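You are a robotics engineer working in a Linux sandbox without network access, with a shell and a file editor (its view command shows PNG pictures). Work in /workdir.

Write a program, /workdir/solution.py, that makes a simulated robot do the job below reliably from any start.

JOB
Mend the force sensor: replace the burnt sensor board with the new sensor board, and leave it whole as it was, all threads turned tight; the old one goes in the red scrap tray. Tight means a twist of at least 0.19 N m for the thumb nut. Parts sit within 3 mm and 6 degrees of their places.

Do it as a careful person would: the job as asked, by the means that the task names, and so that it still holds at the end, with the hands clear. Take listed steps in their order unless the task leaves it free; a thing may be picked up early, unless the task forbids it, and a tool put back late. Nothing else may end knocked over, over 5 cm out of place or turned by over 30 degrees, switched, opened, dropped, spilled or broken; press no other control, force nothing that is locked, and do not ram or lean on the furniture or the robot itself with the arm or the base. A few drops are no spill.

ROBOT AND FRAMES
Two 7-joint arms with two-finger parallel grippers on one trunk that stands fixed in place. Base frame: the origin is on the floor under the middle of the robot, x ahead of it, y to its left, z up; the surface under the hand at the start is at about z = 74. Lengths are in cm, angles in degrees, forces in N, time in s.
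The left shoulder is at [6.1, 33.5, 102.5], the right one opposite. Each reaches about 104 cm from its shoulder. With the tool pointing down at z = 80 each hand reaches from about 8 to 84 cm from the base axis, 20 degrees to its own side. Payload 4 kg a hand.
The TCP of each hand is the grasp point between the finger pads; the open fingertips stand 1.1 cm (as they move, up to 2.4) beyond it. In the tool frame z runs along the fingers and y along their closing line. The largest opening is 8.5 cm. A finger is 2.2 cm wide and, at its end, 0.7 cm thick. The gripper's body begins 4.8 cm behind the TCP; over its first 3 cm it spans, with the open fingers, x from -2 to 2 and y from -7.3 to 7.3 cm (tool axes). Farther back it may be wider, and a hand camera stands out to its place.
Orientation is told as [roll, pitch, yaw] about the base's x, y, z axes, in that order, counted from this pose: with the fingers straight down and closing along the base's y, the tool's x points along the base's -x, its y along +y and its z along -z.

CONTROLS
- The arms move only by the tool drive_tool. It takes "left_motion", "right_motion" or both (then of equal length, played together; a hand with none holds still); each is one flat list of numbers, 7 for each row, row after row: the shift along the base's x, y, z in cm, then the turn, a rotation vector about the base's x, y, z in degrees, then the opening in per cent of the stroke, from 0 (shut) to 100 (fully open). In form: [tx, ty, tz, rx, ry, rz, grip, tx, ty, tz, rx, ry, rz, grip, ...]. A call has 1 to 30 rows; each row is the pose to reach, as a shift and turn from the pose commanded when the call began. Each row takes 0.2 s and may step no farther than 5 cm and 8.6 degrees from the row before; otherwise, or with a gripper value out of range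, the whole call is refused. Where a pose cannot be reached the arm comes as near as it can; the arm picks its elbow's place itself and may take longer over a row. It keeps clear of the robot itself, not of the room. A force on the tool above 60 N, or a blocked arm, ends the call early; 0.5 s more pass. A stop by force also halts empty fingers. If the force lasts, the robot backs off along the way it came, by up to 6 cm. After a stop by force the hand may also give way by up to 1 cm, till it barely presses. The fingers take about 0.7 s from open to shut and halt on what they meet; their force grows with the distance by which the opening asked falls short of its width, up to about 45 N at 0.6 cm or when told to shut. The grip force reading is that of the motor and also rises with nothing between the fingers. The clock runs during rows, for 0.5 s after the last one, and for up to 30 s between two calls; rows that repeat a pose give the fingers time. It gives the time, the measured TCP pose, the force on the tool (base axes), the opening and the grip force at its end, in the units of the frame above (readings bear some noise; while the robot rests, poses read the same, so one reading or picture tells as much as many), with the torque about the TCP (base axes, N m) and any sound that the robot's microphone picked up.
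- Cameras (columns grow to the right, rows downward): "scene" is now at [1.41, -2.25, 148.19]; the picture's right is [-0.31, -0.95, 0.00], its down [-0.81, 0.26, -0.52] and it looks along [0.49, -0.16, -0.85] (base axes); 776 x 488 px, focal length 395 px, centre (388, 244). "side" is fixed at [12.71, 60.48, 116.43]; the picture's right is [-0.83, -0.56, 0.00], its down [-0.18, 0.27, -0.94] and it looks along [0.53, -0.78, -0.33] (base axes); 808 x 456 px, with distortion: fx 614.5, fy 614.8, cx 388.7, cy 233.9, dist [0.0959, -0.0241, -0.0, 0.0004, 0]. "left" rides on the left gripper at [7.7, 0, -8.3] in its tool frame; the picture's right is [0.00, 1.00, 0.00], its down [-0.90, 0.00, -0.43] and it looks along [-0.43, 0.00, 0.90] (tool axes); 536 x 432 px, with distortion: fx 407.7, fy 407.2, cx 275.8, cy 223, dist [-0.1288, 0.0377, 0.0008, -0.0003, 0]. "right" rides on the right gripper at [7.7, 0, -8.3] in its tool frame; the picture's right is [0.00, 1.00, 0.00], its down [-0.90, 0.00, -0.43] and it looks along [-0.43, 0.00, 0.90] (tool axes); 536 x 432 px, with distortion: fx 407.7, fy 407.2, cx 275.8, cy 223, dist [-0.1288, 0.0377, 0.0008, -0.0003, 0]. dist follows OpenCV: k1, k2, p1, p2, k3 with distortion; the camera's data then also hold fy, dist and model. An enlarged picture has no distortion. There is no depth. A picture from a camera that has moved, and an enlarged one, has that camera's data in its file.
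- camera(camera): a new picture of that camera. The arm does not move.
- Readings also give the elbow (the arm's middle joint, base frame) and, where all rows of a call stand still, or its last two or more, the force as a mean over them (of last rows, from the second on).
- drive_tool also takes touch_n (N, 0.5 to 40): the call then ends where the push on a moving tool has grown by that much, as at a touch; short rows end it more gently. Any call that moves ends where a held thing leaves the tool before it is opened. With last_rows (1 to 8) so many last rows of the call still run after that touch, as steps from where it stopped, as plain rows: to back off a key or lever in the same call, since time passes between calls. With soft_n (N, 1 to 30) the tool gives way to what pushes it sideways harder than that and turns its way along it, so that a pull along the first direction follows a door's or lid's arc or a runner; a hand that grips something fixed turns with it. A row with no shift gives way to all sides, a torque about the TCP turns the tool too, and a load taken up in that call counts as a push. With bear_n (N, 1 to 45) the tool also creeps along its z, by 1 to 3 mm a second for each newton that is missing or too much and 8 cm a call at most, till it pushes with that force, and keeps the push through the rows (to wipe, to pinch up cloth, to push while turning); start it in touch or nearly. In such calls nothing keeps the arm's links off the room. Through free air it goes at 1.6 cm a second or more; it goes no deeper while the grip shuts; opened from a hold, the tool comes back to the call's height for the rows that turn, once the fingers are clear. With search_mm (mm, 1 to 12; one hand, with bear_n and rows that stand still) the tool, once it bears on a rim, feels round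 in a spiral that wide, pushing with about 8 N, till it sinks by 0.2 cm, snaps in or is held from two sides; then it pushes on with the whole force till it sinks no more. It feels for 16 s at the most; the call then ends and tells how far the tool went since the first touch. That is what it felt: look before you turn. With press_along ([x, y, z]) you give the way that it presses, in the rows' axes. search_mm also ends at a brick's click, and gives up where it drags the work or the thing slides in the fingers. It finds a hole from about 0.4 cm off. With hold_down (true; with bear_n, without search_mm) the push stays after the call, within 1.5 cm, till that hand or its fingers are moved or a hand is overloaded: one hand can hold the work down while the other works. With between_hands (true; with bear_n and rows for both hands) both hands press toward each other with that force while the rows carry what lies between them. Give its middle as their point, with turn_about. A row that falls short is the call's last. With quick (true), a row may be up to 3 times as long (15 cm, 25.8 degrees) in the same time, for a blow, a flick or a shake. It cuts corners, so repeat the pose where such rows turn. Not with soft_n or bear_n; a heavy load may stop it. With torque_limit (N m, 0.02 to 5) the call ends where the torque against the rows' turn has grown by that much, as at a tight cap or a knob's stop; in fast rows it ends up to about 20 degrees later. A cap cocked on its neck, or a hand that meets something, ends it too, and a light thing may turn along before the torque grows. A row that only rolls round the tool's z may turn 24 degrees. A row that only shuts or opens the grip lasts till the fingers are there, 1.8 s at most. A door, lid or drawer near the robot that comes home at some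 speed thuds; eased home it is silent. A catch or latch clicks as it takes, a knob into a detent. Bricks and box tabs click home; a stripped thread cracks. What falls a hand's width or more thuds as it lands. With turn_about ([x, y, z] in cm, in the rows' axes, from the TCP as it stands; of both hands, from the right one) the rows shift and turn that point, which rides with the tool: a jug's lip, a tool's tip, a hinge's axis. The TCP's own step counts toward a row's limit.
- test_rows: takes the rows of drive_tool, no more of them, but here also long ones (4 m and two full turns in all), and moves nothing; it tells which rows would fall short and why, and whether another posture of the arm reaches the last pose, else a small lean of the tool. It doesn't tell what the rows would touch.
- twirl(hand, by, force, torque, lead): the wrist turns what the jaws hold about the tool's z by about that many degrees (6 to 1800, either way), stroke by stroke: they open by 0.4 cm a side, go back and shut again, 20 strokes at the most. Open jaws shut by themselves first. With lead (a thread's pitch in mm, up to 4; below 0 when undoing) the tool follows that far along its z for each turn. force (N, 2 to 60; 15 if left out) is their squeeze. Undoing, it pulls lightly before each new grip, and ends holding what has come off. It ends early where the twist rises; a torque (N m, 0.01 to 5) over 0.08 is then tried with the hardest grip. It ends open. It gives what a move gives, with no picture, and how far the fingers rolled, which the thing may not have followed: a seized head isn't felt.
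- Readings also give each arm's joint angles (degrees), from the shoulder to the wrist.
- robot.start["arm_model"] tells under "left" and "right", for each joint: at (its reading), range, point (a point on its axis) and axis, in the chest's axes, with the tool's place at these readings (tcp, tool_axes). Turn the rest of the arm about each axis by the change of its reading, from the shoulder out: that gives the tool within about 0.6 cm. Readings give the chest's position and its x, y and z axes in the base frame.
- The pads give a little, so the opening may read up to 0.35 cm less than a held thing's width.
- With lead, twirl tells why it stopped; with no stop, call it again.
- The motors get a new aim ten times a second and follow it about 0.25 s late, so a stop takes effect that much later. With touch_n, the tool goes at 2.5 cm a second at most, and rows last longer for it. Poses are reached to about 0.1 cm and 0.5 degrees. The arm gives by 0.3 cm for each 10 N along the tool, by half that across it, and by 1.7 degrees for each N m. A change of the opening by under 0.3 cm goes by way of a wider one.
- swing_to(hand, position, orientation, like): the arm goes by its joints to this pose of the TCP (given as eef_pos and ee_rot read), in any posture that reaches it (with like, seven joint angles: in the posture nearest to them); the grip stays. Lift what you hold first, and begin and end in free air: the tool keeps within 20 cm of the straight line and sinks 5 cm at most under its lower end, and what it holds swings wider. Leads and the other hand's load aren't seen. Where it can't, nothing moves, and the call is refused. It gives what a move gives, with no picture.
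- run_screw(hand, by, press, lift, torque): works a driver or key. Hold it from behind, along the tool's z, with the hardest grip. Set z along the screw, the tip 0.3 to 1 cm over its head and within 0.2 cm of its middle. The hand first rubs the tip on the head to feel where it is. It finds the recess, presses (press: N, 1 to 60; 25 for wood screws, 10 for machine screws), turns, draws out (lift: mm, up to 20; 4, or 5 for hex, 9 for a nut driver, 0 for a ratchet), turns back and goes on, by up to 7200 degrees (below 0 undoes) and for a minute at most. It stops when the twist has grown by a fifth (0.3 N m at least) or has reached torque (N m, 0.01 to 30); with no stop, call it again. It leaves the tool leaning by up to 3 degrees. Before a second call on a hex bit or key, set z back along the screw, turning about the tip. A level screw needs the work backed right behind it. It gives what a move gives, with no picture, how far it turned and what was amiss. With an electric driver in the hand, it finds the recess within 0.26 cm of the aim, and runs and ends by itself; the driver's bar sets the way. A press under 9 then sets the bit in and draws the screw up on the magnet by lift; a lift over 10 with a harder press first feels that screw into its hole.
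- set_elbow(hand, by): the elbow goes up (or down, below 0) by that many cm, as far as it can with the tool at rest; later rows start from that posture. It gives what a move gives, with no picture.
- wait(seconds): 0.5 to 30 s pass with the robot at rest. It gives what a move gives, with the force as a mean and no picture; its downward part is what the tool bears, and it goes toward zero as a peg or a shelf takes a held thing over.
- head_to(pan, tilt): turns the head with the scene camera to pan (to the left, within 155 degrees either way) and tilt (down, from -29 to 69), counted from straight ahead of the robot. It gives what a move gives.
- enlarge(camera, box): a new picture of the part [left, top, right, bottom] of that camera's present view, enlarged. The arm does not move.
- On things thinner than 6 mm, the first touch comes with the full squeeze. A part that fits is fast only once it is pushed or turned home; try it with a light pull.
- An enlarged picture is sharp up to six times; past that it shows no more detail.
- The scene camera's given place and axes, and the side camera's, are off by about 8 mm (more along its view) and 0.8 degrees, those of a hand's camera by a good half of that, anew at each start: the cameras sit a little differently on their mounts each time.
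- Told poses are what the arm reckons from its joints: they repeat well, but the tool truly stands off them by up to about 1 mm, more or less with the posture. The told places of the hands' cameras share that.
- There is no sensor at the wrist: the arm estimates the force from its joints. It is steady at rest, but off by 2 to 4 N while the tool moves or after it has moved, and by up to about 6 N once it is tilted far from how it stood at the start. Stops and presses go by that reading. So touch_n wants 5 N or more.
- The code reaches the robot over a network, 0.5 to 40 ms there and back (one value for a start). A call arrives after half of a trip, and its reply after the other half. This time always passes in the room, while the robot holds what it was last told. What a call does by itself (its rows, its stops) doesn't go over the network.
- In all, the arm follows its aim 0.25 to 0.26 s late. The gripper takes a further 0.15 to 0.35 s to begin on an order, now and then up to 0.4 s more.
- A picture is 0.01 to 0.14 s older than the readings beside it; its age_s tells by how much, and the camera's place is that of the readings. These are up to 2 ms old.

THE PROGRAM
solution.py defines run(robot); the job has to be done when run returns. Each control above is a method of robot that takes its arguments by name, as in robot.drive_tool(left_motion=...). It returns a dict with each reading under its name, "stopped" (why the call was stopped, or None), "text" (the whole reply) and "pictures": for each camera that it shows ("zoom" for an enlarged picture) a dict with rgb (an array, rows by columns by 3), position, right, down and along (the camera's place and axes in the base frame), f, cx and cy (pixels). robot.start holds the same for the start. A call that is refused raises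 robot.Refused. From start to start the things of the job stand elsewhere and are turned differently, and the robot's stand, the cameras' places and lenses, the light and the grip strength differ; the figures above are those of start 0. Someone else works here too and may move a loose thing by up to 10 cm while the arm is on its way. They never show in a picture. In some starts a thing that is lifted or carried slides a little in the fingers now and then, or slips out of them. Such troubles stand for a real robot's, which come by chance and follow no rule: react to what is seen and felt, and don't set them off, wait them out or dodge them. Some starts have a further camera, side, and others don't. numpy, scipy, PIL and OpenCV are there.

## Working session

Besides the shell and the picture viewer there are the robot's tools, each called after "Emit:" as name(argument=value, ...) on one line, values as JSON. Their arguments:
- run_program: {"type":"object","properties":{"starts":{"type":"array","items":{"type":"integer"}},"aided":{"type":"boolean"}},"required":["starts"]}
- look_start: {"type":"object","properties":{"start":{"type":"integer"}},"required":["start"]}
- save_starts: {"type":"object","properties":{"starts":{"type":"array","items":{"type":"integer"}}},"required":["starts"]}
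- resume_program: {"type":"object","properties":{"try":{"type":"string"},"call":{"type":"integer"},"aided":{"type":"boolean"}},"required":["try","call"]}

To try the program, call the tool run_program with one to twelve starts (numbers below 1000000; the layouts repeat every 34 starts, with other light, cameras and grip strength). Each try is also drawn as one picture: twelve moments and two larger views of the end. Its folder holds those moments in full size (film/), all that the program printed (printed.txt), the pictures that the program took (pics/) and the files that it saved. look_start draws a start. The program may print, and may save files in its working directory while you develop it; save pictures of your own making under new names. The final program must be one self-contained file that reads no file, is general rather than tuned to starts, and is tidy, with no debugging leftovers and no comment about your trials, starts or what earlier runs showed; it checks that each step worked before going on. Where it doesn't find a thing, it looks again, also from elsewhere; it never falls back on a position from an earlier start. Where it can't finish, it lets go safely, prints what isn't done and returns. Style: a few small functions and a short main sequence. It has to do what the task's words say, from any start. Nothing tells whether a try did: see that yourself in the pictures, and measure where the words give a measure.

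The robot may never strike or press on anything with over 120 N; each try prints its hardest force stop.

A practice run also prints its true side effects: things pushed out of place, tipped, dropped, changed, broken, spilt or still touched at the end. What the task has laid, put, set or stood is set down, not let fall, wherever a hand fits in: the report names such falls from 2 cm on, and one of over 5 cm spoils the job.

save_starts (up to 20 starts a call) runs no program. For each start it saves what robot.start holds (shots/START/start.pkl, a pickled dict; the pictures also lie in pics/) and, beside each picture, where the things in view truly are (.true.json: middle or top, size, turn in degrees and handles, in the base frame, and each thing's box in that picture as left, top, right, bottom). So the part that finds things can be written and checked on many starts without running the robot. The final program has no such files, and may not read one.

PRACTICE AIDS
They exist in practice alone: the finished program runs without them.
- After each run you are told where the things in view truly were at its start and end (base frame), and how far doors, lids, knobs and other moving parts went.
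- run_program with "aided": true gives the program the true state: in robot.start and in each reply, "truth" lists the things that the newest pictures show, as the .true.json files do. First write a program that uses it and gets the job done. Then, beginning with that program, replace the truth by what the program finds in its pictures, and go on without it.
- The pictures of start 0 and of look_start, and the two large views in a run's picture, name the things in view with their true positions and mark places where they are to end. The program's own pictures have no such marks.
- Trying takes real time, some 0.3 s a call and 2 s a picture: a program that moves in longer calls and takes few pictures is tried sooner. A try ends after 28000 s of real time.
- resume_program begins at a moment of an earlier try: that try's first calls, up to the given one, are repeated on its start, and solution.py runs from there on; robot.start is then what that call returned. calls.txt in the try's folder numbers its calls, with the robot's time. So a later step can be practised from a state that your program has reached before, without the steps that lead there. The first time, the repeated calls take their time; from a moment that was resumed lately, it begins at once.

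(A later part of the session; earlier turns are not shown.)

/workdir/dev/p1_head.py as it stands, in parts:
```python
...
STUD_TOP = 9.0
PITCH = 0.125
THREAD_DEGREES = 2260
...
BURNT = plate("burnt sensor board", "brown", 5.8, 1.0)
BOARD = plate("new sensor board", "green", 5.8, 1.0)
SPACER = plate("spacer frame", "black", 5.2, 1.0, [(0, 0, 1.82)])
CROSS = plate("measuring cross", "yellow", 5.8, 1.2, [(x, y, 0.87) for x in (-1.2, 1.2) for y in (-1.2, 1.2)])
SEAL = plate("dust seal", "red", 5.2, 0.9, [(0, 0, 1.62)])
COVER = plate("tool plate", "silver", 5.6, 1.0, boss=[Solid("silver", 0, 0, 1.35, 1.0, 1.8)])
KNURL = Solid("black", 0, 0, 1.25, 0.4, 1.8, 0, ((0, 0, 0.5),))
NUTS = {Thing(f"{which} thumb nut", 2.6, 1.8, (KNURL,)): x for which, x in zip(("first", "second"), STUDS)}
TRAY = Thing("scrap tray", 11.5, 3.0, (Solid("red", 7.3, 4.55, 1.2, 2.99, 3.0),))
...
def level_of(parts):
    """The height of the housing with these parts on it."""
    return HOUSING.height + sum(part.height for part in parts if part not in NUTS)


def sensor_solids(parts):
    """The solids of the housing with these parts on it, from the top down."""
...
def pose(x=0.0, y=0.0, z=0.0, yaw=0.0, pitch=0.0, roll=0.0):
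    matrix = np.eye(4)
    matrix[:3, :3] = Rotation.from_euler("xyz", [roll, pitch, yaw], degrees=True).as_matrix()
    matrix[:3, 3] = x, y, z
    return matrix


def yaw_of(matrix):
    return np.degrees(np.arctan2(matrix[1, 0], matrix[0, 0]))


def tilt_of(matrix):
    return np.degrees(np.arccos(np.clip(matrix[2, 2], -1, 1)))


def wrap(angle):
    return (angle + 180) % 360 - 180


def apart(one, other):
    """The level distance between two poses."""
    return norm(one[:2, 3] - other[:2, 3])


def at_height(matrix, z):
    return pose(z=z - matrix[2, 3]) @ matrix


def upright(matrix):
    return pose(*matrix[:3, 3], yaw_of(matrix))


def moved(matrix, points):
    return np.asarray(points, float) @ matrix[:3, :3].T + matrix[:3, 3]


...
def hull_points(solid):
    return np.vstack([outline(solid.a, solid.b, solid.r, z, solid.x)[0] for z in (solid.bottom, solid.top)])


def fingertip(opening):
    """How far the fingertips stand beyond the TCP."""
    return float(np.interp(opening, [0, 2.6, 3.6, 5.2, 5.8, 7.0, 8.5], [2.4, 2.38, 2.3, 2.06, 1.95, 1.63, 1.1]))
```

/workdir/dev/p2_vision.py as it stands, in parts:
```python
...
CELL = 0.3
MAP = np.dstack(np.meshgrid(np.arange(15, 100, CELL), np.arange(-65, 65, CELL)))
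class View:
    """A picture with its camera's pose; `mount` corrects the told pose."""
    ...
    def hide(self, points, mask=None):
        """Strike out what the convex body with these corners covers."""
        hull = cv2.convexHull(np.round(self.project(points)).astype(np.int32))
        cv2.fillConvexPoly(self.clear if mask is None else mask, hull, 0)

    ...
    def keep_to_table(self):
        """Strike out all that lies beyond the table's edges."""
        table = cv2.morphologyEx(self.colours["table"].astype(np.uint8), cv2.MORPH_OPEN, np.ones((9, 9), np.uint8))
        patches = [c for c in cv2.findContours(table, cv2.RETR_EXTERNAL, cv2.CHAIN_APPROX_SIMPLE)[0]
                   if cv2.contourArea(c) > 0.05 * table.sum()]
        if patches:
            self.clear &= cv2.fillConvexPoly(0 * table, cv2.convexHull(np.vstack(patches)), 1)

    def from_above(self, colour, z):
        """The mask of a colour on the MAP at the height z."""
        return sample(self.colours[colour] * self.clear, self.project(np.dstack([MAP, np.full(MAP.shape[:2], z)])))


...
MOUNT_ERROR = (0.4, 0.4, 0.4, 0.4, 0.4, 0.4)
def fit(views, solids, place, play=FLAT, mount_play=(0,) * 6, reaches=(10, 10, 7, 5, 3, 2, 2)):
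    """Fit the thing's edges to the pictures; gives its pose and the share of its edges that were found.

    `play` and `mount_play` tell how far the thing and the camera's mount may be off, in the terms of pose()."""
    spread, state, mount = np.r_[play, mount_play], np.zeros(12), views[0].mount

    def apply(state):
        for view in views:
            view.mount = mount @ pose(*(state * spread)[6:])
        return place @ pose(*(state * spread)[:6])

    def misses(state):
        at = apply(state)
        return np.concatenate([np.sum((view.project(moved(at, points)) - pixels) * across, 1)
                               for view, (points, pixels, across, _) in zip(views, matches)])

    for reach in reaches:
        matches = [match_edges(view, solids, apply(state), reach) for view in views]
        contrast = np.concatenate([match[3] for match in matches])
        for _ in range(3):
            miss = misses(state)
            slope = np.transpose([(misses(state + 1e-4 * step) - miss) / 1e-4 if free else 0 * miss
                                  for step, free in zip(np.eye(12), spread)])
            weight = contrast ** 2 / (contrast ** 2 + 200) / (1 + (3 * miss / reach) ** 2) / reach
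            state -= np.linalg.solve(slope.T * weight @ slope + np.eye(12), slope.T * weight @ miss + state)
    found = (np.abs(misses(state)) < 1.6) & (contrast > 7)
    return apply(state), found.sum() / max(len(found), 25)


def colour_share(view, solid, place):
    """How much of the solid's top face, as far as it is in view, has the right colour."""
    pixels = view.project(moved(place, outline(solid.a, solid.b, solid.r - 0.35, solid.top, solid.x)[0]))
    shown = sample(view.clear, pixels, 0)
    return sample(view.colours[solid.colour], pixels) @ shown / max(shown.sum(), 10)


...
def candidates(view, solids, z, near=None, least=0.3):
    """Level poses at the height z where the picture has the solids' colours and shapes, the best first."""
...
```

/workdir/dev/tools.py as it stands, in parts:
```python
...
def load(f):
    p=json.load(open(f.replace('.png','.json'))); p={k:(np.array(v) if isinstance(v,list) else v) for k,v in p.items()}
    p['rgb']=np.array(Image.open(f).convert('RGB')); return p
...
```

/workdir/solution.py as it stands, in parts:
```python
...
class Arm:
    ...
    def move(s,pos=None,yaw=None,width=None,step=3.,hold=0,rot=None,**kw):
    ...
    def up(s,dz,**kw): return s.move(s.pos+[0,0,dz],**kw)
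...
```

```bash
cd /workdir && cat > dev/p3_arm.py <<'E'
# ---------------------------------------------------------------- the arms

class Setback(Exception):
    """A step did not work."""


REACH = 72.8
WRIST_TO_TCP = 31.0


class Arm:
    def __init__(self, robot, side):
        self.robot, self.side = robot, side
        self.sign = 1 if side == "left" else -1
        self.shoulder = np.array([6.0, 33.0 * self.sign, 102.5])
        self.rest = pose(36, 46 * self.sign, 102, 90 * self.sign)
        self.mount, self.calibrated = np.eye(4), False
        self.opening = 8.5
        self.load, self.held = None, None
        self.read(robot.start)

    def read(self, reply):
        self.pose = pose(*reply[self.side + "_eef_pos"], *reply[self.side + "_ee_rot"][::-1])
        self.width = reply[self.side + "_width"]
        self.wrist = -self.sign * reply[self.side + "_joint angles"][6]
        return reply

    def wrist_angle(self, hand):
        """About how far the last joint is from the middle of its range in that pose."""
        x, y = hand[:2, 3] - self.shoulder[:2]
        return wrap(yaw_of(hand) - np.degrees(np.arctan2(y, x)) - 180)

    def with_wrist(self, hand, angle):
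        return hand @ pose(yaw=angle - self.wrist_angle(hand))

    def handy(self, place):
        """That pose or the same turned end for end, whichever suits the wrist."""
        return min(place, place @ pose(yaw=180), key=lambda p: abs(self.wrist_angle(p)))

    def stretch(self, hand):
        """By how much that pose is out of reach."""
        return norm(moved(hand, (0, 0, WRIST_TO_TCP)) - self.shoulder) - REACH

    def reachable(self, hand):
        """That pose, leaning as far as is needed to reach it."""
        axis = np.cross(hand[:3, 3] - self.shoulder, (0, 0, 1))
        lean, hand = Rotation.from_rotvec(0.5 * axis / norm(axis), degrees=True).as_matrix(), hand.copy()
        while self.stretch(hand) > 0 and tilt_of(hand) < 35:
            hand[:3, :3] = lean @ hand[:3, :3]
        return hand

    def drive(self, rows, **options):
        """Play rows of (pose, opening); tells whether a touch ended them."""
        motion, last = [], np.zeros(3)
        for hand, self.opening in rows:
            turn = Rotation.from_matrix(hand[:3, :3] @ self.pose[:3, :3].T).as_rotvec(degrees=True)
            last = min(turn, turn * (1 - 360 / max(norm(turn), 1e-9)), key=lambda t: norm(t - last))
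            motion += [*(hand[:3, 3] - self.pose[:3, 3]), *last, min(100 * self.opening / 8.5, 100)]
        reply = self.read(self.robot.drive_tool(**{self.side + "_motion": [float(v) for v in motion]}, **options))
        touched = "touch_n" in options and "as much as was asked" in (reply["stopped"] or "")
        if self.load and self.width < self.load.width - 0.6:
            raise Setback(f"the {self.load.name} slipped out of the fingers")
        if reply["stopped"] and not touched:
            raise Setback(reply["stopped"])
        return touched

    def coordinates(self, hand):
        """The arguments of pose(), with a yaw that has its break where the wrist's range ends."""
        roll, pitch, _ = Rotation.from_matrix(hand[:3, :3]).as_euler("xyz", degrees=True)
        wrist = self.wrist_angle(hand)
        return np.array([*hand[:3, 3], wrist + (yaw_of(hand) - wrist) % 360, pitch, roll])

    def go(self, *targets, step=4.0, **options):
        """Move through the poses in straight lines, `step` cm a row; tells whether a touch ended the move."""
        for _ in range(8):
            path, start = [], self.coordinates(self.pose)
            start[3] += 360 * round((self.wrist - self.wrist_angle(self.pose)) / 360)
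            for end in map(self.coordinates, targets):
                count = np.ceil(max(norm(end[:3] - start[:3]) / step, np.abs(end[3:] - start[3:]).sum() / 8.4, 1))
                path += [pose(*c) for c in np.linspace(start, end, int(count) + 1)[1:]]
                start, targets = end, targets[len(path) <= 30:]
            touched = self.drive([(hand, self.opening) for hand in path[:30]], **options)
            if touched or not targets:
                return touched
        raise Setback(f"the {self.side} arm does not get where it should")

    def travel(self, target, height):
        """Go up to that height, across, and down to the target."""
        close = apart(self.pose, target) < 1.5 and abs(wrap(yaw_of(self.pose) - yaw_of(target))) < 10
        ends = [] if close else [p for p in (self.pose, target) if p[2, 3] < height - 0.5]
        self.go(*[self.reachable(at_height(p, height)) for p in ends], self.reachable(target))

    def feel(self, target, step=0.15, force=6):
        """Move until something bars the way twice at the same place; gives the distance that is left."""
        left = np.inf
        for _ in range(5):
            touched = self.go(target, step=step, touch_n=force)
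            before, left = left, norm(target[:3, 3] - self.pose[:3, 3]) * touched
            if left < 0.55 or before - left < 0.15:
                break
            step = min(step, 0.15)
        return left

    def set_opening(self, opening):
        if abs(opening - self.opening) > 0.05:
            self.drive([(self.pose, opening)])

    def grip(self, thing, place):
        self.set_opening(0)
        if not thing.width - 0.45 < self.width < thing.width + 0.25:
            self.set_opening(thing.width + 1.2)
            raise Setback(f"the fingers missed the {thing.name}")
        self.load, self.held = thing, inv(self.pose) @ place

    def release(self):
        self.load = None
        self.set_opening(self.width + 0.8)

    def look(self):
        """A picture of the hand's camera, with the fingers struck out."""
        view = View(self.read(self.robot.camera(camera=self.side))["pictures"][self.side], self.mount)
        for side in (1, -1):
            for ranges in ([(-1.35, 1.35), (-0.2, 1.8), (-0.2, 4)], [(-2, 2), (-0.3, 5), (3.6, 6)]):
                corners = [(x, side * (self.width / 2 + y), z - fingertip(self.width)) for x, y, z in product(*ranges)]
                view.hide(moved(self.pose, corners))
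        return view

    def calibrate(self, solids, place, height):
        """Find how the camera truly sits from several views of one thing; gives that thing's pose."""
        place, views = self.handy(place), []
        way = -np.copysign(1, self.wrist_angle(place))
        for turn, x, y, z in ((180, 1, 0, 0), (90, -1, 0, 4), (0, 1, 3.5, 0), (0, 1, -3.5, 0)):
            self.travel(at_height(upright(place), height + z) @ pose(yaw=way * turn) @ pose(x, y), height)
            views.append(self.look())
        place, share = fit(views, solids, place, mount_play=MOUNT_ERROR, reaches=(24, 24, 16, 10, 10, 7, 5, 3, 2, 2))
        if share < 0.6:
            raise Setback("the hand's pictures do not agree with each other")
        self.mount, self.calibrated = views[0].mount, True
        return place

    def measure_load(self):
        """See how the load lies between the fingers; tells whether it was made out."""
        view, best = self.look(), 0.45
        x, z = self.held[0, 3], self.held[2, 3]
        play = (1, 0.03, 0.5, 0.5, 3 if self.load in NUTS else 10, 0.3)
        for pitch, along, down in product((0, -12, 12), (0, -0.6, 0.6), (0, 0.5)):
            place, share = fit([view], self.load.solids, self.pose @ pose(x + along, 0, z - down, 0, pitch), play)
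            if share > best:
                best, self.held = share, inv(self.pose) @ place
            if best > 0.62:
                break
        return best > 0.45

    def stroke(self, hand, degrees, opening):
        """Open round a nut, wind the wrist back, close to that opening and turn the nut along its thread."""
        self.set_opening(3.5)
        self.roll(-degrees / 2 - self.wrist)
        self.drive([(pose(*hand[:3, 3], yaw_of(self.pose)), 3.5)] * 2)
        self.set_opening(opening)
        if not 2.2 < self.width < 2.8:
            raise Setback("the fingers missed a thumb nut")
        self.roll(degrees, PITCH * degrees / 360)

    def roll(self, degrees, rise=0.0):
        shares = np.linspace(0, 1, int(abs(degrees) / 23) + 2)[1:]
        self.drive([(self.pose @ pose(z=rise * s, yaw=degrees * s), self.opening) for s in shares])

    def pulls_free(self):
        """Pull lightly at what is gripped; tells whether it came along."""
        start = self.pose
        for _ in range(2):
            self.go(pose(z=0.9) @ start, step=0.15, touch_n=7)
            if not 0.2 < self.pose[2, 3] - start[2, 3] < 0.6:
                break
        return self.pose[2, 3] - start[2, 3] > 0.6


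def clearance(hand, opening, points):
    """The least distance from the fingers, the gripper's body and the camera to the points; below 0 within them."""
    local, half, tip = moved(inv(hand), points), opening / 2, fingertip(opening)
    boxes = [(0, 1.1, half + 0.7, -tip), (0, 0.9, half + 1.35, 0.4 - tip), (0, 2, half + 3.1, 3.6 - tip), (-7.7, 2, 2, 6.2)]
    return min(np.max([np.abs(local[:, 0] - x) - a, np.abs(local[:, 1]) - b, z - local[:, 2]], 0).min()
               for x, a, b, z in boxes)


E
cat > dev/p4_job.py <<'E'
# ---------------------------------------------------------------- the bench

Grasp = namedtuple("Grasp", "cost hand opening")
STROKE = 250
TIGHT = 0.3


class Bench:
    """What is known of the table and the things on it, and the ways to handle them."""

    def __init__(self, robot):
        self.robot = robot
        self.arms = [Arm(robot, "right"), Arm(robot, "left")]
        self.arm = self.fitter = self.arms[0]
        self.table = 74.0
        self.sensor = None
        self.parts = [BURNT, SPACER, CROSS, SEAL, COVER, *NUTS]
        self.places = {}
        self.head_mount = np.eye(4)

    @property
    def cruise(self):
        """A height of the TCP at which a load passes over the sensor."""
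        return self.table + 14.3

    def travel(self, target):
        self.arm.travel(target, self.cruise)

    def use(self, arm):
        """Go on with that arm, with the other one out of the way."""
        if arm is not self.arm:
            self.travel(self.arm.rest)
            self.arm = arm

    # ------------------------------------------------------------ finding things

    def overview(self):
        view = View(self.robot.camera(camera="scene")["pictures"]["scene"], self.head_mount)
        view.keep_to_table()
        return view

    def hide_sensor(self, view):
        for solid in sensor_solids(self.parts):
            view.hide(moved(self.sensor, hull_points(solid)))
        return view

    def find_sensor(self):
        solids = sensor_solids(self.parts)
        marks = [*solids[:2], solids[3], solids[-1]]
        for arm in self.arms:
            arm.travel(arm.rest, self.cruise)
        for pan, tilt in ((0, 54), (25, 48), (-25, 48)):
            self.robot.head_to(pan=pan, tilt=tilt)
            overview = self.overview()
            rough = candidates(overview, marks, self.table, least=0.2)
            if rough:
                break
        else:
            raise Setback("the sensor is nowhere to be seen")
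        self.sensor = rough[0]
        self.arm = self.fitter = min(self.arms, key=lambda arm: arm.stretch(self.sensor))
        self.feel_table()
        self.arm.opening = 8.5
        self.travel(at_height(self.arm.handy(self.sensor), self.cruise + 5))
        view = self.arm.look()
        closer = candidates(view, marks, self.table, least=0.2)
        if not closer:
            raise Setback("the hand's camera does not show the sensor")
        self.sensor = self.arm.calibrate(solids, fit([view], solids, closer[0])[0], self.cruise)
        seen, true = (moved(inv(overview.told @ self.head_mount), moved(p, (0, 0, 7))) for p in (rough[0], self.sensor))
        aim = np.eye(4)
        aim[:3, :3] = Rotation.from_rotvec(np.cross(seen, true) / norm(seen) / norm(true)).as_matrix()
        self.head_mount = self.head_mount @ aim

    def feel_table(self):
        spot = self.free_spot(next(iter(NUTS)), [self.arm]) @ pose(z=fingertip(3))
        self.arm.opening = 3
        self.travel(pose(z=2) @ spot)
        if not self.arm.feel(pose(z=-2) @ spot):
            raise Setback("the table is not where it should be")
        self.table = self.arm.pose[2, 3] - fingertip(3)

    def free_spot(self, thing, arms):
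        """A bare place on the table near the sensor that these arms reach."""
        bare = cv2.medianBlur((self.overview().from_above("table", self.table) > 0.5).astype(np.uint8), 3)
        room = cv2.distanceTransform(bare, cv2.DIST_L2, 5) * CELL
        distance = norm(MAP - self.sensor[:2, 3], axis=2)
        good = (distance > 15) & (MAP[..., 0] > 34) & (MAP[..., 0] < self.sensor[0, 3] + 1)
        for arm in arms:
            good &= np.abs(norm(MAP - arm.shoulder[:2], axis=2) - 52) < 16
        for other, place in self.places.items():
            if other is not thing:
                room = np.minimum(room, norm(MAP - place[:2, 3], axis=2) - other.width / 2)
        lack = np.maximum((6 if thing in NUTS else 8.5) - room, 0)
        cost = np.where(good & (lack < 2), distance + 20 * lack, np.inf)
        if not np.isfinite(cost.min()):
            raise Setback("there is no free place on the table")
        return arms[0].handy(pose(*MAP.reshape(-1, 2)[cost.argmin()], self.table, yaw_of(self.sensor)))

    def recognise(self, view, thing, near):
        """The pose of a loose thing in a picture of the hand's camera, or None."""
        face, guesses = thing.solids[-1], []
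        if apart(near, self.sensor) < 9 and thing is not TRAY:
            level = level_of(self.parts)
            guesses = [self.sensor @ pose(NUTS.get(thing, 0), 0, z) for z in np.arange(level, STUD_TOP + 0.5, 0.8)]
            fits = [fit([view], thing.solids, guess, (0.3, 0.3, 0.5, 3, 4, 2)) for guess in guesses]
            place, share = max(fits, key=lambda found: found[1])
            if share > 0.65 and colour_share(view, face, place) > 0.7:
                return place
        self.hide_sensor(view)
        for other, place in self.places.items():
            if other is not thing and other in NUTS:
                view.hide(moved(place, hull_points(KNURL)))
        for guess in candidates(view, [face], self.table, near, least=0.15 if thing is TRAY else 0.3):
            place, share = fit([view], thing.solids, guess)
            if share > 0.5 and colour_share(view, face, place) > 0.6:
                return pose(*place[:3, 3], yaw_of(guess)) if thing in NUTS else place
        return None

    def guesses(self, thing):
        """Places to look for a thing: where it was, where the head sees its like, and all round the sensor."""
        last = self.places.get(thing)
        if last is not None:
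            yield last
        self.travel(self.arm.rest)
        view = self.hide_sensor(self.overview())
        yield from candidates(view, thing.solids[-1:], self.table, last, least=0.15)
        for x, y in ((6, 0), (4, -18), (4, 18), (-14, 12), (-14, -12)):
            yield pose(x, y) @ self.sensor

    def find(self, thing):
        """Look a loose thing up from close by, with an arm that reaches it."""
        for guess in self.guesses(thing):
            if guess[0, 3] > self.sensor[0, 3] + 16:
                continue
            self.use(self.arm_for(thing, guess))
            self.arm.opening = 8.5
            self.travel(at_height(upright(self.plan_grasp(self.arm, thing, guess).hand), self.cruise))
            place = self.recognise(self.arm.look(), thing, guess)
            if place is not None:
                if not self.arm.calibrated:
                    place = self.arm.calibrate(thing.solids, place, self.cruise)
                self.places[thing] = place
                return place
        raise Setback(f"the {thing.name} is nowhere to be seen")

    def sensor_shows(self, parts):
        """Look whether the last of these parts sits in its place on the others."""
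        part = parts[-1]
        seat = self.sensor @ pose(NUTS.get(part, 0), 0, level_of(parts[:-1]))
        self.use(self.fitter)
        self.travel(at_height(seat, self.cruise) @ pose(1))
        view = self.arm.look()
        place, share = fit([view], part.solids, seat, (0.3, 0.3, 0.3, 3, 0, 0))
        return share > 0.5 and norm(place[:3, 3] - seat[:3, 3]) < 0.3 and colour_share(view, part.solids[-1], place) > 0.5

    # ------------------------------------------------------------ picking up and setting down

    def plan_grasp(self, arm, thing, place):
        """The plainest grasp that is within reach and clear of the sensor; a cost below 1 means square on."""
        obstacles = moved(self.sensor, np.vstack([hull_points(s) for s in sensor_solids(self.parts)]))
        turns, shifts = (range(0, 360, 30), [0]) if thing in NUTS else ((0, 180), (0, -1, 1, -2, 2, -2.7, 2.7))
        fits = ((0.6, 0), (0.35, 0), (0.25, 0.3))
        best = Grasp(np.inf, None, None)
        for roll, pitch, (gap, shallow), shift in product((0, -3, 3), (0, -8, 8, -16, 16), fits, shifts):
            for turn in turns:
                tip = (0.5 if thing in NUTS else 0.22) + shallow + 0.02 * abs(pitch) + 0.05 * abs(roll)
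                hand = place @ pose(shift, 0, tip, turn, pitch, roll) @ pose(z=fingertip(thing.width))
                opening = thing.width + 2 * gap
                cost = (1.5 * abs(shift) + 0.3 * abs(pitch) + 2 * abs(roll) + (0.6 - gap) + 8 * shallow
                        + abs(wrap(yaw_of(hand) - yaw_of(arm.rest))) / 400
                        + max(abs(arm.wrist_angle(hand)) - 135, 0) + 20 * max(arm.stretch(pose(z=3) @ hand), 0)
                        + 60 * max(0.2 - clearance(hand, opening, obstacles), 0))
                if cost < best.cost:
                    best = Grasp(cost, hand, opening)
            if best.cost < 1:
                break
        return best

    def carrier(self, thing):
        """The arm that takes a thing to where it belongs."""
        if thing is BURNT and TRAY in self.places:
            return min(self.arms, key=lambda arm: arm.stretch(self.places[TRAY]))
        return self.fitter

    def arm_for(self, thing, place):
        return min(self.arms, key=lambda arm: self.plan_grasp(arm, thing, place).cost + 6 * (arm is not self.carrier(thing)))

    def pick(self, thing):
        """Find a loose thing and lift it; tells whether it is held square on."""
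        place = self.find(thing)
        if self.arm_for(thing, place) is not self.arm:
            place = self.find(thing)
        arm = self.arm
        grasp = self.plan_grasp(arm, thing, place)
        for _ in range(3):
            arm.opening = grasp.opening
            self.travel(pose(z=3) @ grasp.hand)
            place = self.recognise(arm.look(), thing, place)
            if place is None:
                raise Setback(f"the {thing.name} is no longer where it was")
            self.places[thing], before, grasp = place, grasp, self.plan_grasp(arm, thing, place)
            if apart(before.hand, grasp.hand) < 1 and abs(wrap(yaw_of(before.hand) - yaw_of(grasp.hand))) < 6:
                break
        if grasp.cost > 40:
            raise Setback(f"the fingers cannot get at the {thing.name}")
        self.take(thing, place, grasp)
        return grasp.cost < 1

    def take(self, thing, place, grasp):
        """Bring the fingers down round a thing, grip it and draw it straight up."""
        arm = self.arm
        arm.opening = grasp.opening
        self.travel(pose(z=2) @ grasp.hand)
        if arm.feel(grasp.hand, step=0.3, force=8) > 0.25:
            raise Setback(f"the fingers met something on the way to the {thing.name}")
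        arm.grip(thing, place)
        if thing in self.parts:
            self.parts.remove(thing)
        on_studs = apart(place, self.sensor) < 5
        rise = max(self.table + STUD_TOP + 0.8 - place[2, 3], 1) if on_studs else 3
        if arm.feel(pose(z=rise) @ arm.pose, step=0.5, force=20) > 0.5:
            raise Setback(f"the {thing.name} is stuck")

    def set_down(self, place):
        """Lower the load until it lies at that place, and let go."""
        arm = self.arm
        hand = arm.reachable(arm.handy(place @ pose(yaw=yaw_of(inv(arm.held)))) @ pose(yaw=-yaw_of(inv(arm.held))) @ inv(arm.held))
        self.travel(pose(z=3.5) @ hand)
        if arm.feel(arm.reachable(pose(z=0.8) @ hand), step=0.5, force=8) > 0.6 or arm.feel(pose(z=-0.4) @ hand) > 1.4:
            raise Setback(f"something lies where the {arm.load.name} was to go")
        self.places[arm.load] = at_height(upright(arm.pose @ arm.held), place[2, 3])
        arm.release()
        arm.go(arm.reachable(pose(z=3.5) @ arm.pose))

    def park(self):
        """Put the load on a free place of the table."""
        self.set_down(self.free_spot(self.arm.load, [self.arm, self.carrier(self.arm.load)]))

    def fetch(self, thing):
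        """End with the thing held square on by its carrier, by way of the table if need be."""
        for _ in range(4):
            if self.pick(thing) and self.arm is self.carrier(thing):
                return
            self.park()
        raise Setback(f"no good hold on the {thing.name}")

    def line_up(self, place):
        """Hold the load at that pose over the studs, as the hand's camera shows it."""
        arm = self.arm
        self.travel(place @ pose(z=0.5 - arm.held[2, 3]))
        if not arm.measure_load() or tilt_of(arm.held) > 8 or arm.stretch(place @ inv(arm.held)) > 0.4:
            raise Setback(f"the {arm.load.name} has shifted in the fingers")
        if arm.load in NUTS:
            arm.held = pose(*arm.held[:3, 3])
        for _ in range(3):
            arm.go(place @ inv(arm.held), step=0.5)
            if apart(arm.pose @ arm.held, place) < 0.04:
                break

    def recover(self):
        """After a setback: end with an empty hand that is clear of the things."""
        arm = self.arm
        arm.read(self.robot.wait(seconds=1))
        if arm.load:
            self.places[arm.load] = at_height(upright(arm.pose @ arm.held), self.table)
            low = (arm.pose @ arm.held)[2, 3] < self.table + STUD_TOP - 0.7
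            if arm.width < arm.load.width - 0.6:
                arm.load = None
            elif low and apart(arm.pose, self.sensor) < 3:
                arm.release()
        elif 1 < arm.width and arm.opening < arm.width:
            arm.release()
        arm.go(arm.reachable(at_height(arm.pose, max(self.cruise, arm.pose[2, 3]))), step=2)
        if arm.load:
            self.park()

    # ------------------------------------------------------------ the steps of the job

    def find_tray(self):
        found = candidates(self.hide_sensor(self.overview()), TRAY.solids, self.table)
        if not found:
            self.travel(self.arm.rest)
            raise Setback("the scrap tray is nowhere to be seen")
        self.places[TRAY] = found[0]

    def nut_grasp(self, nut, undone=0.0):
        """The hand's pose round a nut that is undone by so many degrees, with the fingertips above the plate's boss."""
        tip = level_of(self.parts) + max(1.0, 0.5 + PITCH * undone / 360)
        return self.sensor @ pose(NUTS[nut], 0, tip + fingertip(nut.width))

    def reach_nut(self, nut, wrist):
        arm = self.fitter
        self.use(arm)
        hand, arm.opening = arm.with_wrist(self.nut_grasp(nut), wrist), 3.5
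        self.travel(pose(z=2.5) @ hand)
        if arm.feel(hand, step=0.4, force=8) > 0.3:
            raise Setback(f"the fingers met something on the way to the {nut.name}")

    def unscrew(self, nut):
        arm = self.fitter
        self.reach_nut(nut, -STROKE / 2)
        for undone in range(0, THREAD_DEGREES + 1500, STROKE):
            arm.stroke(self.nut_grasp(nut, min(undone, THREAD_DEGREES)), STROKE + 10, 0)
            if undone + 3 * STROKE > THREAD_DEGREES and arm.pulls_free():
                arm.load, arm.held = nut, pose(z=-0.5 - fingertip(nut.width))
                self.parts.remove(nut)
                return
        raise Setback(f"the {nut.name} does not come off")

    def take_off(self, part):
        """Take the uppermost part off the sensor and lay it on the table."""
        if part not in self.parts:
            if apart(self.find(part), self.sensor) > 12:
                return
            self.pick(part)
        elif part in NUTS:
            self.unscrew(part)
        elif self.sensor_shows(self.parts):
            seat = self.sensor @ pose(z=level_of(self.parts[:-1]))
            self.take(part, seat, Grasp(0, seat @ pose(z=0.22 + fingertip(part.width)), part.width + 1.2))
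        else:
            raise Setback(f"the {part.name} is not the uppermost part")
        self.park()

    def scrap(self, thing):
        """Lay a thing in the scrap tray."""
        self.travel(self.arm.rest)
        self.find_tray()
        if not self.in_tray(thing):
            self.fetch(thing)
            self.travel(at_height(self.arm.handy(self.places[TRAY]), self.cruise - 4))
            view = self.arm.look()
            view.hide(moved(self.arm.pose @ self.arm.held, hull_points(thing.solids[-1]._replace(r=3.2))))
            tray = self.recognise(view, TRAY, self.places[TRAY])
            if tray is None:
                raise Setback("the scrap tray is no longer where it was")
            self.places[TRAY] = tray
            self.set_down(tray @ pose(z=0.4))
            if not self.in_tray(thing):
                raise Setback(f"the {thing.name} is not seen in the tray")

    def in_tray(self, thing):
        tray = self.places[TRAY]
        if apart(self.places[thing], tray) > 9:
            return False
        self.use(self.carrier(thing))
        self.travel(at_height(self.arm.handy(tray), self.cruise))
        found = candidates(self.arm.look(), thing.solids, self.table + 0.4, tray, least=0.15)
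        return bool(found) and apart(found[0], tray) < 4

    def put_on(self, part):
        """Slide a plate down the studs onto the stack."""
        arm, seat = self.fitter, self.sensor @ pose(z=level_of(self.parts))
        there = part in self.places and apart(self.places[part], seat) < 3 and self.sensor_shows(self.parts + [part])
        if not there:
            self.fetch(part)
            for x, y in ((0, 0), (0, 0), (0.15, 0), (-0.15, 0), (0, 0.15), (0, -0.15)):
                self.line_up(self.sensor @ pose(x, y, STUD_TOP + 0.4))
                if arm.feel(self.sensor @ pose(x, y, STUD_TOP - 1.2) @ inv(arm.held), force=7) < 0.55:
                    break
            else:
                raise Setback(f"the {part.name} does not go onto the studs")
            arm.feel(pose(z=0.6) @ seat @ inv(arm.held), step=0.4, force=10)
            arm.feel(pose(z=-0.35) @ seat @ inv(arm.held))
            self.places[part] = seat
            arm.release()
            if not self.sensor_shows(self.parts + [part]):
                raise Setback(f"the {part.name} does not sit in its place")
        self.parts.append(part)
        del self.places[part]

    def start_thread(self, nut):
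        """Set the held nut on its stud and turn it until it holds against a pull."""
        arm = self.fitter
        for x, y in ((0, 0), (0, 0), (0.1, 0), (-0.1, 0)):
            tip = arm.with_wrist(self.sensor @ pose(NUTS[nut], 0, STUD_TOP), STROKE / 2) @ pose(x, y)
            self.line_up(tip @ pose(z=0.4))
            arm.feel(tip @ pose(z=-0.5) @ inv(arm.held), step=0.1, force=5)
            axis = at_height(tip, (arm.pose @ arm.held)[2, 3])
            arm.drive([(axis @ pose(yaw=-STROKE * k / 30) @ inv(arm.held), 0) for k in range(30)], bear_n=5)
            if not arm.pulls_free():
                arm.load = None
                return
        raise Setback(f"the {nut.name} does not catch its thread")

    def screw_on(self, nut):
        arm = self.fitter
        if nut in self.parts:
            self.reach_nut(nut, 0)
        else:
            self.fetch(nut)
            self.start_thread(nut)
            self.parts.append(nut)
            del self.places[nut]
            for undone in range(THREAD_DEGREES - STROKE, STROKE, -STROKE):
                arm.stroke(self.nut_grasp(nut, undone), 10 - STROKE, 2.1)
            arm.set_opening(3.5)
            arm.roll(60 - arm.wrist)
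        for _ in range(8):
            reply = arm.read(self.robot.twirl(hand=arm.side, by=720, lead=10 * PITCH, torque=TIGHT))
            arm.opening = arm.width
            if "torque" in (reply["stopped"] or "") and abs(reply["fingers rolled"]) < 15:
                break
        else:
            raise Setback(f"the {nut.name} does not get tight")
        if not self.sensor_shows([part for part in self.parts if part is not nut] + [nut]):
            raise Setback(f"the {nut.name} does not sit on the tool plate")


# ---------------------------------------------------------------- the job

def attempt(bench, step, *args, tries=6):
    """Do a step, beginning anew after a setback; gives the last setback if it never worked."""
    for _ in range(tries):
        try:
            return step(*args)
        except (Setback, bench.robot.Refused) as setback:
            trouble = setback
            print("Setback:", trouble)
            if step != bench.recover:
                attempt(bench, bench.recover, tries=3)
    return trouble


def run(robot):
    bench = Bench(robot)
    steps = [("find the sensor", bench.find_sensor), ("find the scrap tray", bench.find_tray)]
    steps += [(f"take off the {part.name}", bench.take_off, part) for part in (*NUTS, COVER, SEAL, CROSS, SPACER, BURNT)]
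    steps += [(f"lay the {BURNT.name} in the scrap tray", bench.scrap, BURNT)]
    steps += [(f"put on the {part.name}", bench.put_on, part) for part in (BOARD, SPACER, CROSS, SEAL, COVER)]
    steps += [(f"screw the {nut.name} tight", bench.screw_on, nut) for nut in NUTS]
    for done, (_, *step) in enumerate(steps):
        if attempt(bench, *step):
            print("Not done:", "; ".join(name for name, *_ in steps[done:]))
            break
    else:
        print("The force sensor is mended.")
    attempt(bench, bench.travel, bench.arm.rest, tries=2)
E
cat > dev/log.py <<'E'


# ---- DEV LOGGING
import time as _time
_L=open('log.txt','w',buffering=1); _S={'t':0,'n':0,'truth':None}
np.set_printoptions(precision=2,suppress=True,linewidth=200)
def _six(M): return np.r_[M[:3,3],Rotation.from_matrix(M[:3,:3]).as_euler('xyz',degrees=True)[::-1]]
def _f(v):
    if isinstance(v,np.ndarray) and v.shape==(4,4): return str(_six(v))
    if isinstance(v,Thing): return v.name
    if isinstance(v,Grasp): return f'G({v.cost:.1f} {_six(v.hand)} {v.opening:.1f})'
    if isinstance(v,Solid): return 's'
    if isinstance(v,(list,tuple)): return '['+','.join(_f(x) for x in v[:4])+']'
    if isinstance(v,(float,np.floating)): return f'{v:.2f}'
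    if isinstance(v,Arm): return v.side
    if isinstance(v,(View,Bench)): return ''
    return str(v)
def _log(*a): print(f"{_S['t']:6.1f} #{_S['n']}",*a,file=_L)
def _wrap(owner,name,pre=False,extra=None):
    fn=getattr(owner,name) if owner else globals()[name]
    def w(*a,**k):
        if pre: _log('>>',name,*map(_f,a))
        r=fn(*a,**k)
        if not pre: _log('  ',name,*map(_f,a[:3]),'->',_f(r),extra(*a) if extra else '')
        return r
    if owner: setattr(owner,name,w)
    else: globals()[name]=w
def _tr(name):
    return [(t['centre'],t['yaw'],t['tilt']) for t in _S['truth'] or [] if name[-8:] in t['name'] and 'centre' in t and ('board' not in name or name==t['name'])]
for _n in 'find_sensor find_tray take_off scrap put_on screw_on recover pick set_down line_up start_thread unscrew'.split(): _wrap(Bench,_n,True)
_wrap(Bench,'recognise',extra=lambda b,v,t,*a:_tr(t.name)); _wrap(Bench,'sensor_shows'); _wrap(Bench,'take',True); _wrap(Bench,'in_tray')
_wrap(Bench,'feel_table',extra=lambda b:b.table)
_wrap(Arm,'measure_load',extra=lambda a:f'{_six(a.held)} world {_six(a.pose@a.held)} {_tr(a.load.name)}'); _wrap(Arm,'calibrate',extra=lambda a,*_:_six(a.mount)); _wrap(Arm,'pulls_free')
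_wrap(None,'fit'); _wrap(None,'colour_share'); _wrap(None,'candidates')
_print=print
def print(*a,**k):
    if 'file' not in k: _log('!!',*a); a=(f"{_S['t']:.0f}s #{_S['n']}",*[str(x)[:110] for x in a])
    _print(*a,**k)
class _R:
    def __init__(s,r): s.r=r; s.start=r.start; s.Refused=r.Refused
    def __getattr__(s,n):
        def call(**k):
            r=getattr(s.r,n)(**k); _S['n']+=1; _S['t']=r.get('time_s',_S['t'])
            if r.get('truth'): _S['truth']=r['truth']
            h=k.get('hand') or ('left' if 'left_motion' in k else 'right' if 'right_motion' in k else None)
            ex=[l for l in r['text'].split('\n') if not l.startswith(('left_','right_','time_s','chest','head','left joints','right joints'))]
            ex=['TOUCH' if 'as much as was asked' in l else l for l in ex]
            if h: _log('     ',n[:5],h[0],len(k.get(h+'_motion',[]))//7,{a:b for a,b in k.items() if 'motion' not in a and a!='hand'} or '',r[h+'_eef_pos'],r[h+'_ee_rot'],'w',r[h+'_width'],r[h+'_finger_force'],'F',r[h+'_force'],'j',[round(r[h+'_joint angles'][i]) for i in(2,3,6)],*ex)
            else: _log('     ',n,k,*(ex if n=='wait' else []))
            return r
        return call
_run=run
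def run(robot):
    t=_time.time(); _run(_R(robot)); _print('real',round(_time.time()-t))
E
cat > build.sh <<'E'
#!/bin/bash
cd /workdir; cat dev/p1_head.py dev/p2_vision.py dev/p3_arm.py dev/p4_job.py > solution.py
for f in "$@"; do cat dev/$f.py >> solution.py; done
python3 -m py_compile solution.py && wc -l solution.py
E
chmod +x build.sh
cat > dev/short.py <<'E'
def _run(robot):
    b=Bench(robot)
    for st in [(b.find_sensor,),(b.find_tray,),(b.fetch,BOARD),(b.line_up,None),(b.park,)]:
        if st[0]==b.line_up: st=(b.line_up,b.sensor@pose(z=11))
        if attempt(b,*st,tries=2): return
    nut=list(NUTS)[0]
    b.reach_nut(nut,-125); b.arm.stroke(b.nut_grasp(nut),260,0); print(b.arm.pulls_free()); b.recover()
    Bench.carrier=lambda s,t:s.arms[1]
    attempt(b,b.scrap,BOARD,tries=2)
E
./build.sh log short
```

```text
993 solution.py
```

Emit:
run_program(starts=[0,1,14,19], aided=true)

```text
start 0: the program crashed; ended at 19 s after 10 calls; force stops 0; side effects: none; picture: runs/011_start0/film.png
truly, at the start (base frame, cm): new sensor board middle [56.5, -20.3, 74.5], turned 108.0 degrees; spacer frame middle [64.5, -15.0, 78.5], turned -90.0 degrees; measuring cross middle [64.5, -15.0, 79.6], turned -90.0 degrees; dust seal middle [64.5, -15.0, 80.6], turned -90.0 degrees; tool plate middle [64.5, -15.0, 82.0], turned -90.0 degrees; thumb nut middle [64.5, -11.2, 83.0], turned -90.0 degrees; thumb nut middle [64.5, -18.8, 83.0], turned -90.0 degrees; burnt sensor board middle [64.5, -15.0, 77.5], turned -90.0 degrees; red scrap tray top [76.0, 15.0, 74.4], turned -90.0 degrees; sensor housing middle [64.5, -15.0, 78.5], turned -90.0 degrees; tennis ball middle [69.4, -50.8, 77.7], turned -82.0 degrees
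truly, at the end (base frame, cm): new sensor board middle [56.5, -20.3, 74.5], turned 108.0 degrees; spacer frame middle [64.5, -15.0, 78.5], turned -90.0 degrees; measuring cross middle [64.5, -15.0, 79.6], turned -90.0 degrees; dust seal middle [64.5, -15.0, 80.6], turned -90.0 degrees; tool plate middle [64.5, -15.0, 82.0], turned -90.0 degrees; thumb nut middle [64.5, -11.2, 83.0], turned -90.0 degrees; thumb nut middle [64.5, -18.8, 83.0], turned -90.0 degrees; burnt sensor board middle [64.5, -15.0, 77.5], turned -90.0 degrees; red scrap tray top [76.0, 15.0, 74.4], turned -90.0 degrees; sensor housing middle [64.5, -15.0, 78.5], turned -90.0 degrees; leaflet middle [97.7, -24.8, 87.3], turned -96.0 degrees; red scrap tray middle [76.0, 15.0, 75.5], turned -90.0 degrees; tennis ball middle [69.4, -50.8, 77.7], turned -82.0 degrees; white dish middle [69.4, -50.8, 75.2], turned -82.0 degrees
Traceback (most recent call last):
  File "solution.py", line 984, in run
    t=_time.time(); _run(_R(robot)); _print('real',round(_time.time()-t))
                    ~~~~^^^^^^^^^^^
  File "solution.py", line 989, in _run
    if attempt(b,*st,tries=2): return
       ~~~~~~~^^^^^^^^^^^^^^^
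  File "solution.py", line 908, in attempt
    return step(*args)
  File "solution.py", line 953, in w
    r=fn(*a,**k)
  File "solution.py", line 556, in find_sensor
    view = self.arm.look()
  File "solution.py", line 427, in look
    view = View(self.read(self.robot.camera(camera=self.side))["pictures"][self.side], self.mount)
                ~~~~~~~~~^^^^^^^^^^^^^^^^^^^^^^^^^^^^^^^^^^^^^
  File "solution.py", line 329, in read
    self.pose = pose(*reply[self.side + "_eef_pos"], *reply[self.side + "_ee_rot"][::-1])
                      ~~~~~^^^^^^^^^^^^^^^^^^^^^^^^
KeyError: 'right_eef_pos'

start 1: the program crashed; ended at 19 s after 10 calls; force stops 0; side effects: none; picture: runs/011_start1/film.png
truly, at the start (base frame, cm): new sensor board middle [62.2, -21.7, 74.5], turned 172.0 degrees; spacer frame middle [69.5, -5.0, 78.5], turned -90.0 degrees; measuring cross middle [69.5, -5.0, 79.6], turned -90.0 degrees; dust seal middle [69.5, -5.0, 80.6], turned -90.0 degrees; tool plate middle [69.5, -5.0, 82.0], turned -90.0 degrees; thumb nut middle [69.5, -1.2, 83.0], turned -90.0 degrees; thumb nut middle [69.5, -8.8, 83.0], turned -90.0 degrees; burnt sensor board middle [69.5, -5.0, 77.5], turned -90.0 degrees; red scrap tray top [81.0, 25.0, 74.4], turned -90.0 degrees; tennis ball middle [76.7, -38.5, 77.7], turned -116.0 degrees; white dish middle [76.7, -38.5, 75.2], turned -116.0 degrees; sensor housing middle [69.5, -5.0, 78.5], turned -90.0 degrees; red scrap tray middle [81.0, 25.0, 75.5], turned -90.0 degrees
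truly, at the end (base frame, cm): new sensor board middle [62.2, -21.7, 74.5], turned 172.0 degrees; spacer frame middle [69.5, -5.0, 78.5], turned -90.0 degrees; measuring cross middle [69.5, -5.0, 79.6], turned -90.0 degrees; dust seal middle [69.5, -5.0, 80.6], turned -90.0 degrees; tool plate middle [69.5, -5.0, 82.0], turned -90.0 degrees; thumb nut middle [69.5, -1.2, 83.0], turned -90.0 degrees; thumb nut middle [69.5, -8.8, 83.0], turned -90.0 degrees; burnt sensor board middle [69.5, -5.0, 77.5], turned -90.0 degrees; red scrap tray top [81.0, 25.0, 74.4], turned -90.0 degrees; sensor housing middle [69.5, -5.0, 78.5], turned -90.0 degrees; red scrap tray middle [81.0, 25.0, 75.5], turned -90.0 degrees; tennis ball middle [76.7, -38.5, 77.7], turned -116.0 degrees; leaflet middle [102.0, -22.2, 87.3], turned -87.0 degrees; white dish middle [76.7, -38.5, 75.2], turned -116.0 degrees
Traceback (most recent call last):
  File "solution.py", line 984, in run
    t=_time.time(); _run(_R(robot)); _print('real',round(_time.time()-t))
                    ~~~~^^^^^^^^^^^
  File "solution.py", line 989, in _run
    if attempt(b,*st,tries=2): return
       ~~~~~~~^^^^^^^^^^^^^^^
  File "solution.py", line 908, in attempt
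    return step(*args)
  File "solution.py", line 953, in w
    r=fn(*a,**k)
  File "solution.py", line 556, in find_sensor
    view = self.arm.look()
  File "solution.py", line 427, in look
    view = View(self.read(self.robot.camera(camera=self.side))["pictures"][self.side], self.mount)
                ~~~~~~~~~^^^^^^^^^^^^^^^^^^^^^^^^^^^^^^^^^^^^^
  File "solution.py", line 329, in read
    self.pose = pose(*reply[self.side + "_eef_pos"], *reply[self.side + "_ee_rot"][::-1])
                      ~~~~~^^^^^^^^^^^^^^^^^^^^^^^^
KeyError: 'right_eef_pos'

start 14: the program crashed; ended at 19 s after 10 calls; force stops 0; side effects: none; picture: runs/011_start14/film.png
truly, at the start (base frame, cm): new sensor board middle [74.6, -8.3, 74.5], turned -177.0 degrees; spacer frame middle [64.5, -10.0, 78.5], turned -90.0 degrees; measuring cross middle [64.5, -10.0, 79.6], turned -90.0 degrees; dust seal middle [64.5, -10.0, 80.6], turned -90.0 degrees; tool plate middle [64.5, -10.0, 82.0], turned -90.0 degrees; thumb nut middle [64.5, -6.2, 83.0], turned -90.0 degrees; thumb nut middle [64.5, -13.8, 83.0], turned -90.0 degrees; burnt sensor board middle [64.5, -10.0, 77.5], turned -90.0 degrees; red scrap tray top [76.0, 20.0, 74.4], turned -90.0 degrees; sensor housing middle [64.5, -10.0, 78.5], turned -90.0 degrees; red scrap tray middle [76.0, 20.0, 75.5], turned -90.0 degrees; tennis ball middle [76.8, -45.7, 77.7], turned -105.0 degrees
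truly, at the end (base frame, cm): new sensor board middle [74.6, -8.3, 74.5], turned -177.0 degrees; spacer frame middle [64.5, -10.0, 78.5], turned -90.0 degrees; measuring cross middle [64.5, -10.0, 79.6], turned -90.0 degrees; dust seal middle [64.5, -10.0, 80.6], turned -90.0 degrees; tool plate middle [64.5, -10.0, 82.0], turned -90.0 degrees; thumb nut middle [64.5, -6.2, 83.0], turned -90.0 degrees; thumb nut middle [64.5, -13.8, 83.0], turned -90.0 degrees; burnt sensor board middle [64.5, -10.0, 77.5], turned -90.0 degrees; red scrap tray top [76.0, 20.0, 74.4], turned -90.0 degrees; sensor housing middle [64.5, -10.0, 78.5], turned -90.0 degrees; leaflet middle [95.8, -9.2, 87.3], turned -92.0 degrees; red scrap tray middle [76.0, 20.0, 75.5], turned -90.0 degrees; tennis ball middle [76.8, -45.7, 77.7], turned -105.0 degrees; white dish middle [76.8, -45.7, 75.2], turned -105.0 degrees
Traceback (most recent call last):
  File "solution.py", line 984, in run
    t=_time.time(); _run(_R(robot)); _print('real',round(_time.time()-t))
                    ~~~~^^^^^^^^^^^
  File "solution.py", line 989, in _run
    if attempt(b,*st,tries=2): return
       ~~~~~~~^^^^^^^^^^^^^^^
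  File "solution.py", line 908, in attempt
    return step(*args)
  File "solution.py", line 953, in w
    r=fn(*a,**k)
  File "solution.py", line 556, in find_sensor
    view = self.arm.look()
  File "solution.py", line 427, in look
    view = View(self.read(self.robot.camera(camera=self.side))["pictures"][self.side], self.mount)
                ~~~~~~~~~^^^^^^^^^^^^^^^^^^^^^^^^^^^^^^^^^^^^^
  File "solution.py", line 329, in read
    self.pose = pose(*reply[self.side + "_eef_pos"], *reply[self.side + "_ee_rot"][::-1])
                      ~~~~~^^^^^^^^^^^^^^^^^^^^^^^^
KeyError: 'right_eef_pos'

start 19: the program crashed; ended at 19 s after 10 calls; force stops 0; side effects: none; picture: runs/011_start19/film.png
truly, at the start (base frame, cm): new sensor board middle [74.5, 6.2, 74.5], turned -57.0 degrees; spacer frame middle [64.5, 5.0, 78.5], turned -90.0 degrees; measuring cross middle [64.5, 5.0, 79.6], turned -90.0 degrees; dust seal middle [64.5, 5.0, 80.6], turned -90.0 degrees; tool plate middle [64.5, 5.0, 82.0], turned -90.0 degrees; thumb nut middle [64.5, 8.8, 83.0], turned -90.0 degrees; thumb nut middle [64.5, 1.2, 83.0], turned -90.0 degrees; burnt sensor board middle [64.5, 5.0, 77.5], turned -90.0 degrees; red scrap tray top [76.0, 35.0, 74.4], turned -90.0 degrees; sensor housing middle [64.5, 5.0, 78.5], turned -90.0 degrees; tennis ball middle [77.1, -30.0, 77.7], turned -124.0 degrees; white dish middle [77.1, -30.0, 75.2], turned -124.0 degrees
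truly, at the end (base frame, cm): new sensor board middle [74.5, 6.2, 74.5], turned -57.0 degrees; spacer frame middle [64.5, 5.0, 78.5], turned -90.0 degrees; measuring cross middle [64.5, 5.0, 79.6], turned -90.0 degrees; dust seal middle [64.5, 5.0, 80.6], turned -90.0 degrees; tool plate middle [64.5, 5.0, 82.0], turned -90.0 degrees; thumb nut middle [64.5, 8.8, 83.0], turned -90.0 degrees; thumb nut middle [64.5, 1.2, 83.0], turned -90.0 degrees; burnt sensor board middle [64.5, 5.0, 77.5], turned -90.0 degrees; red scrap tray top [76.0, 35.0, 74.4], turned -90.0 degrees; sensor housing middle [64.5, 5.0, 78.5], turned -90.0 degrees; leaflet middle [94.7, 0.1, 87.3], turned -91.0 degrees; red scrap tray middle [76.0, 35.0, 75.5], turned -90.0 degrees; tennis ball middle [77.1, -30.0, 77.7], turned -124.0 degrees; white dish middle [77.1, -30.0, 75.2], turned -124.0 degrees
Traceback (most recent call last):
  File "solution.py", line 984, in run
    t=_time.time(); _run(_R(robot)); _print('real',round(_time.time()-t))
                    ~~~~^^^^^^^^^^^
  File "solution.py", line 989, in _run
    if attempt(b,*st,tries=2): return
       ~~~~~~~^^^^^^^^^^^^^^^
  File "solution.py", line 908, in attempt
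    return step(*args)
  File "solution.py", line 953, in w
    r=fn(*a,**k)
  File "solution.py", line 556, in find_sensor
    view = self.arm.look()
  File "solution.py", line 427, in look
    view = View(self.read(self.robot.camera(camera=self.side))["pictures"][self.side], self.mount)
                ~~~~~~~~~^^^^^^^^^^^^^^^^^^^^^^^^^^^^^^^^^^^^^
  File "solution.py", line 329, in read
    self.pose = pose(*reply[self.side + "_eef_pos"], *reply[self.side + "_ee_rot"][::-1])
                      ~~~~~^^^^^^^^^^^^^^^^^^^^^^^^
KeyError: 'left_eef_pos'
```

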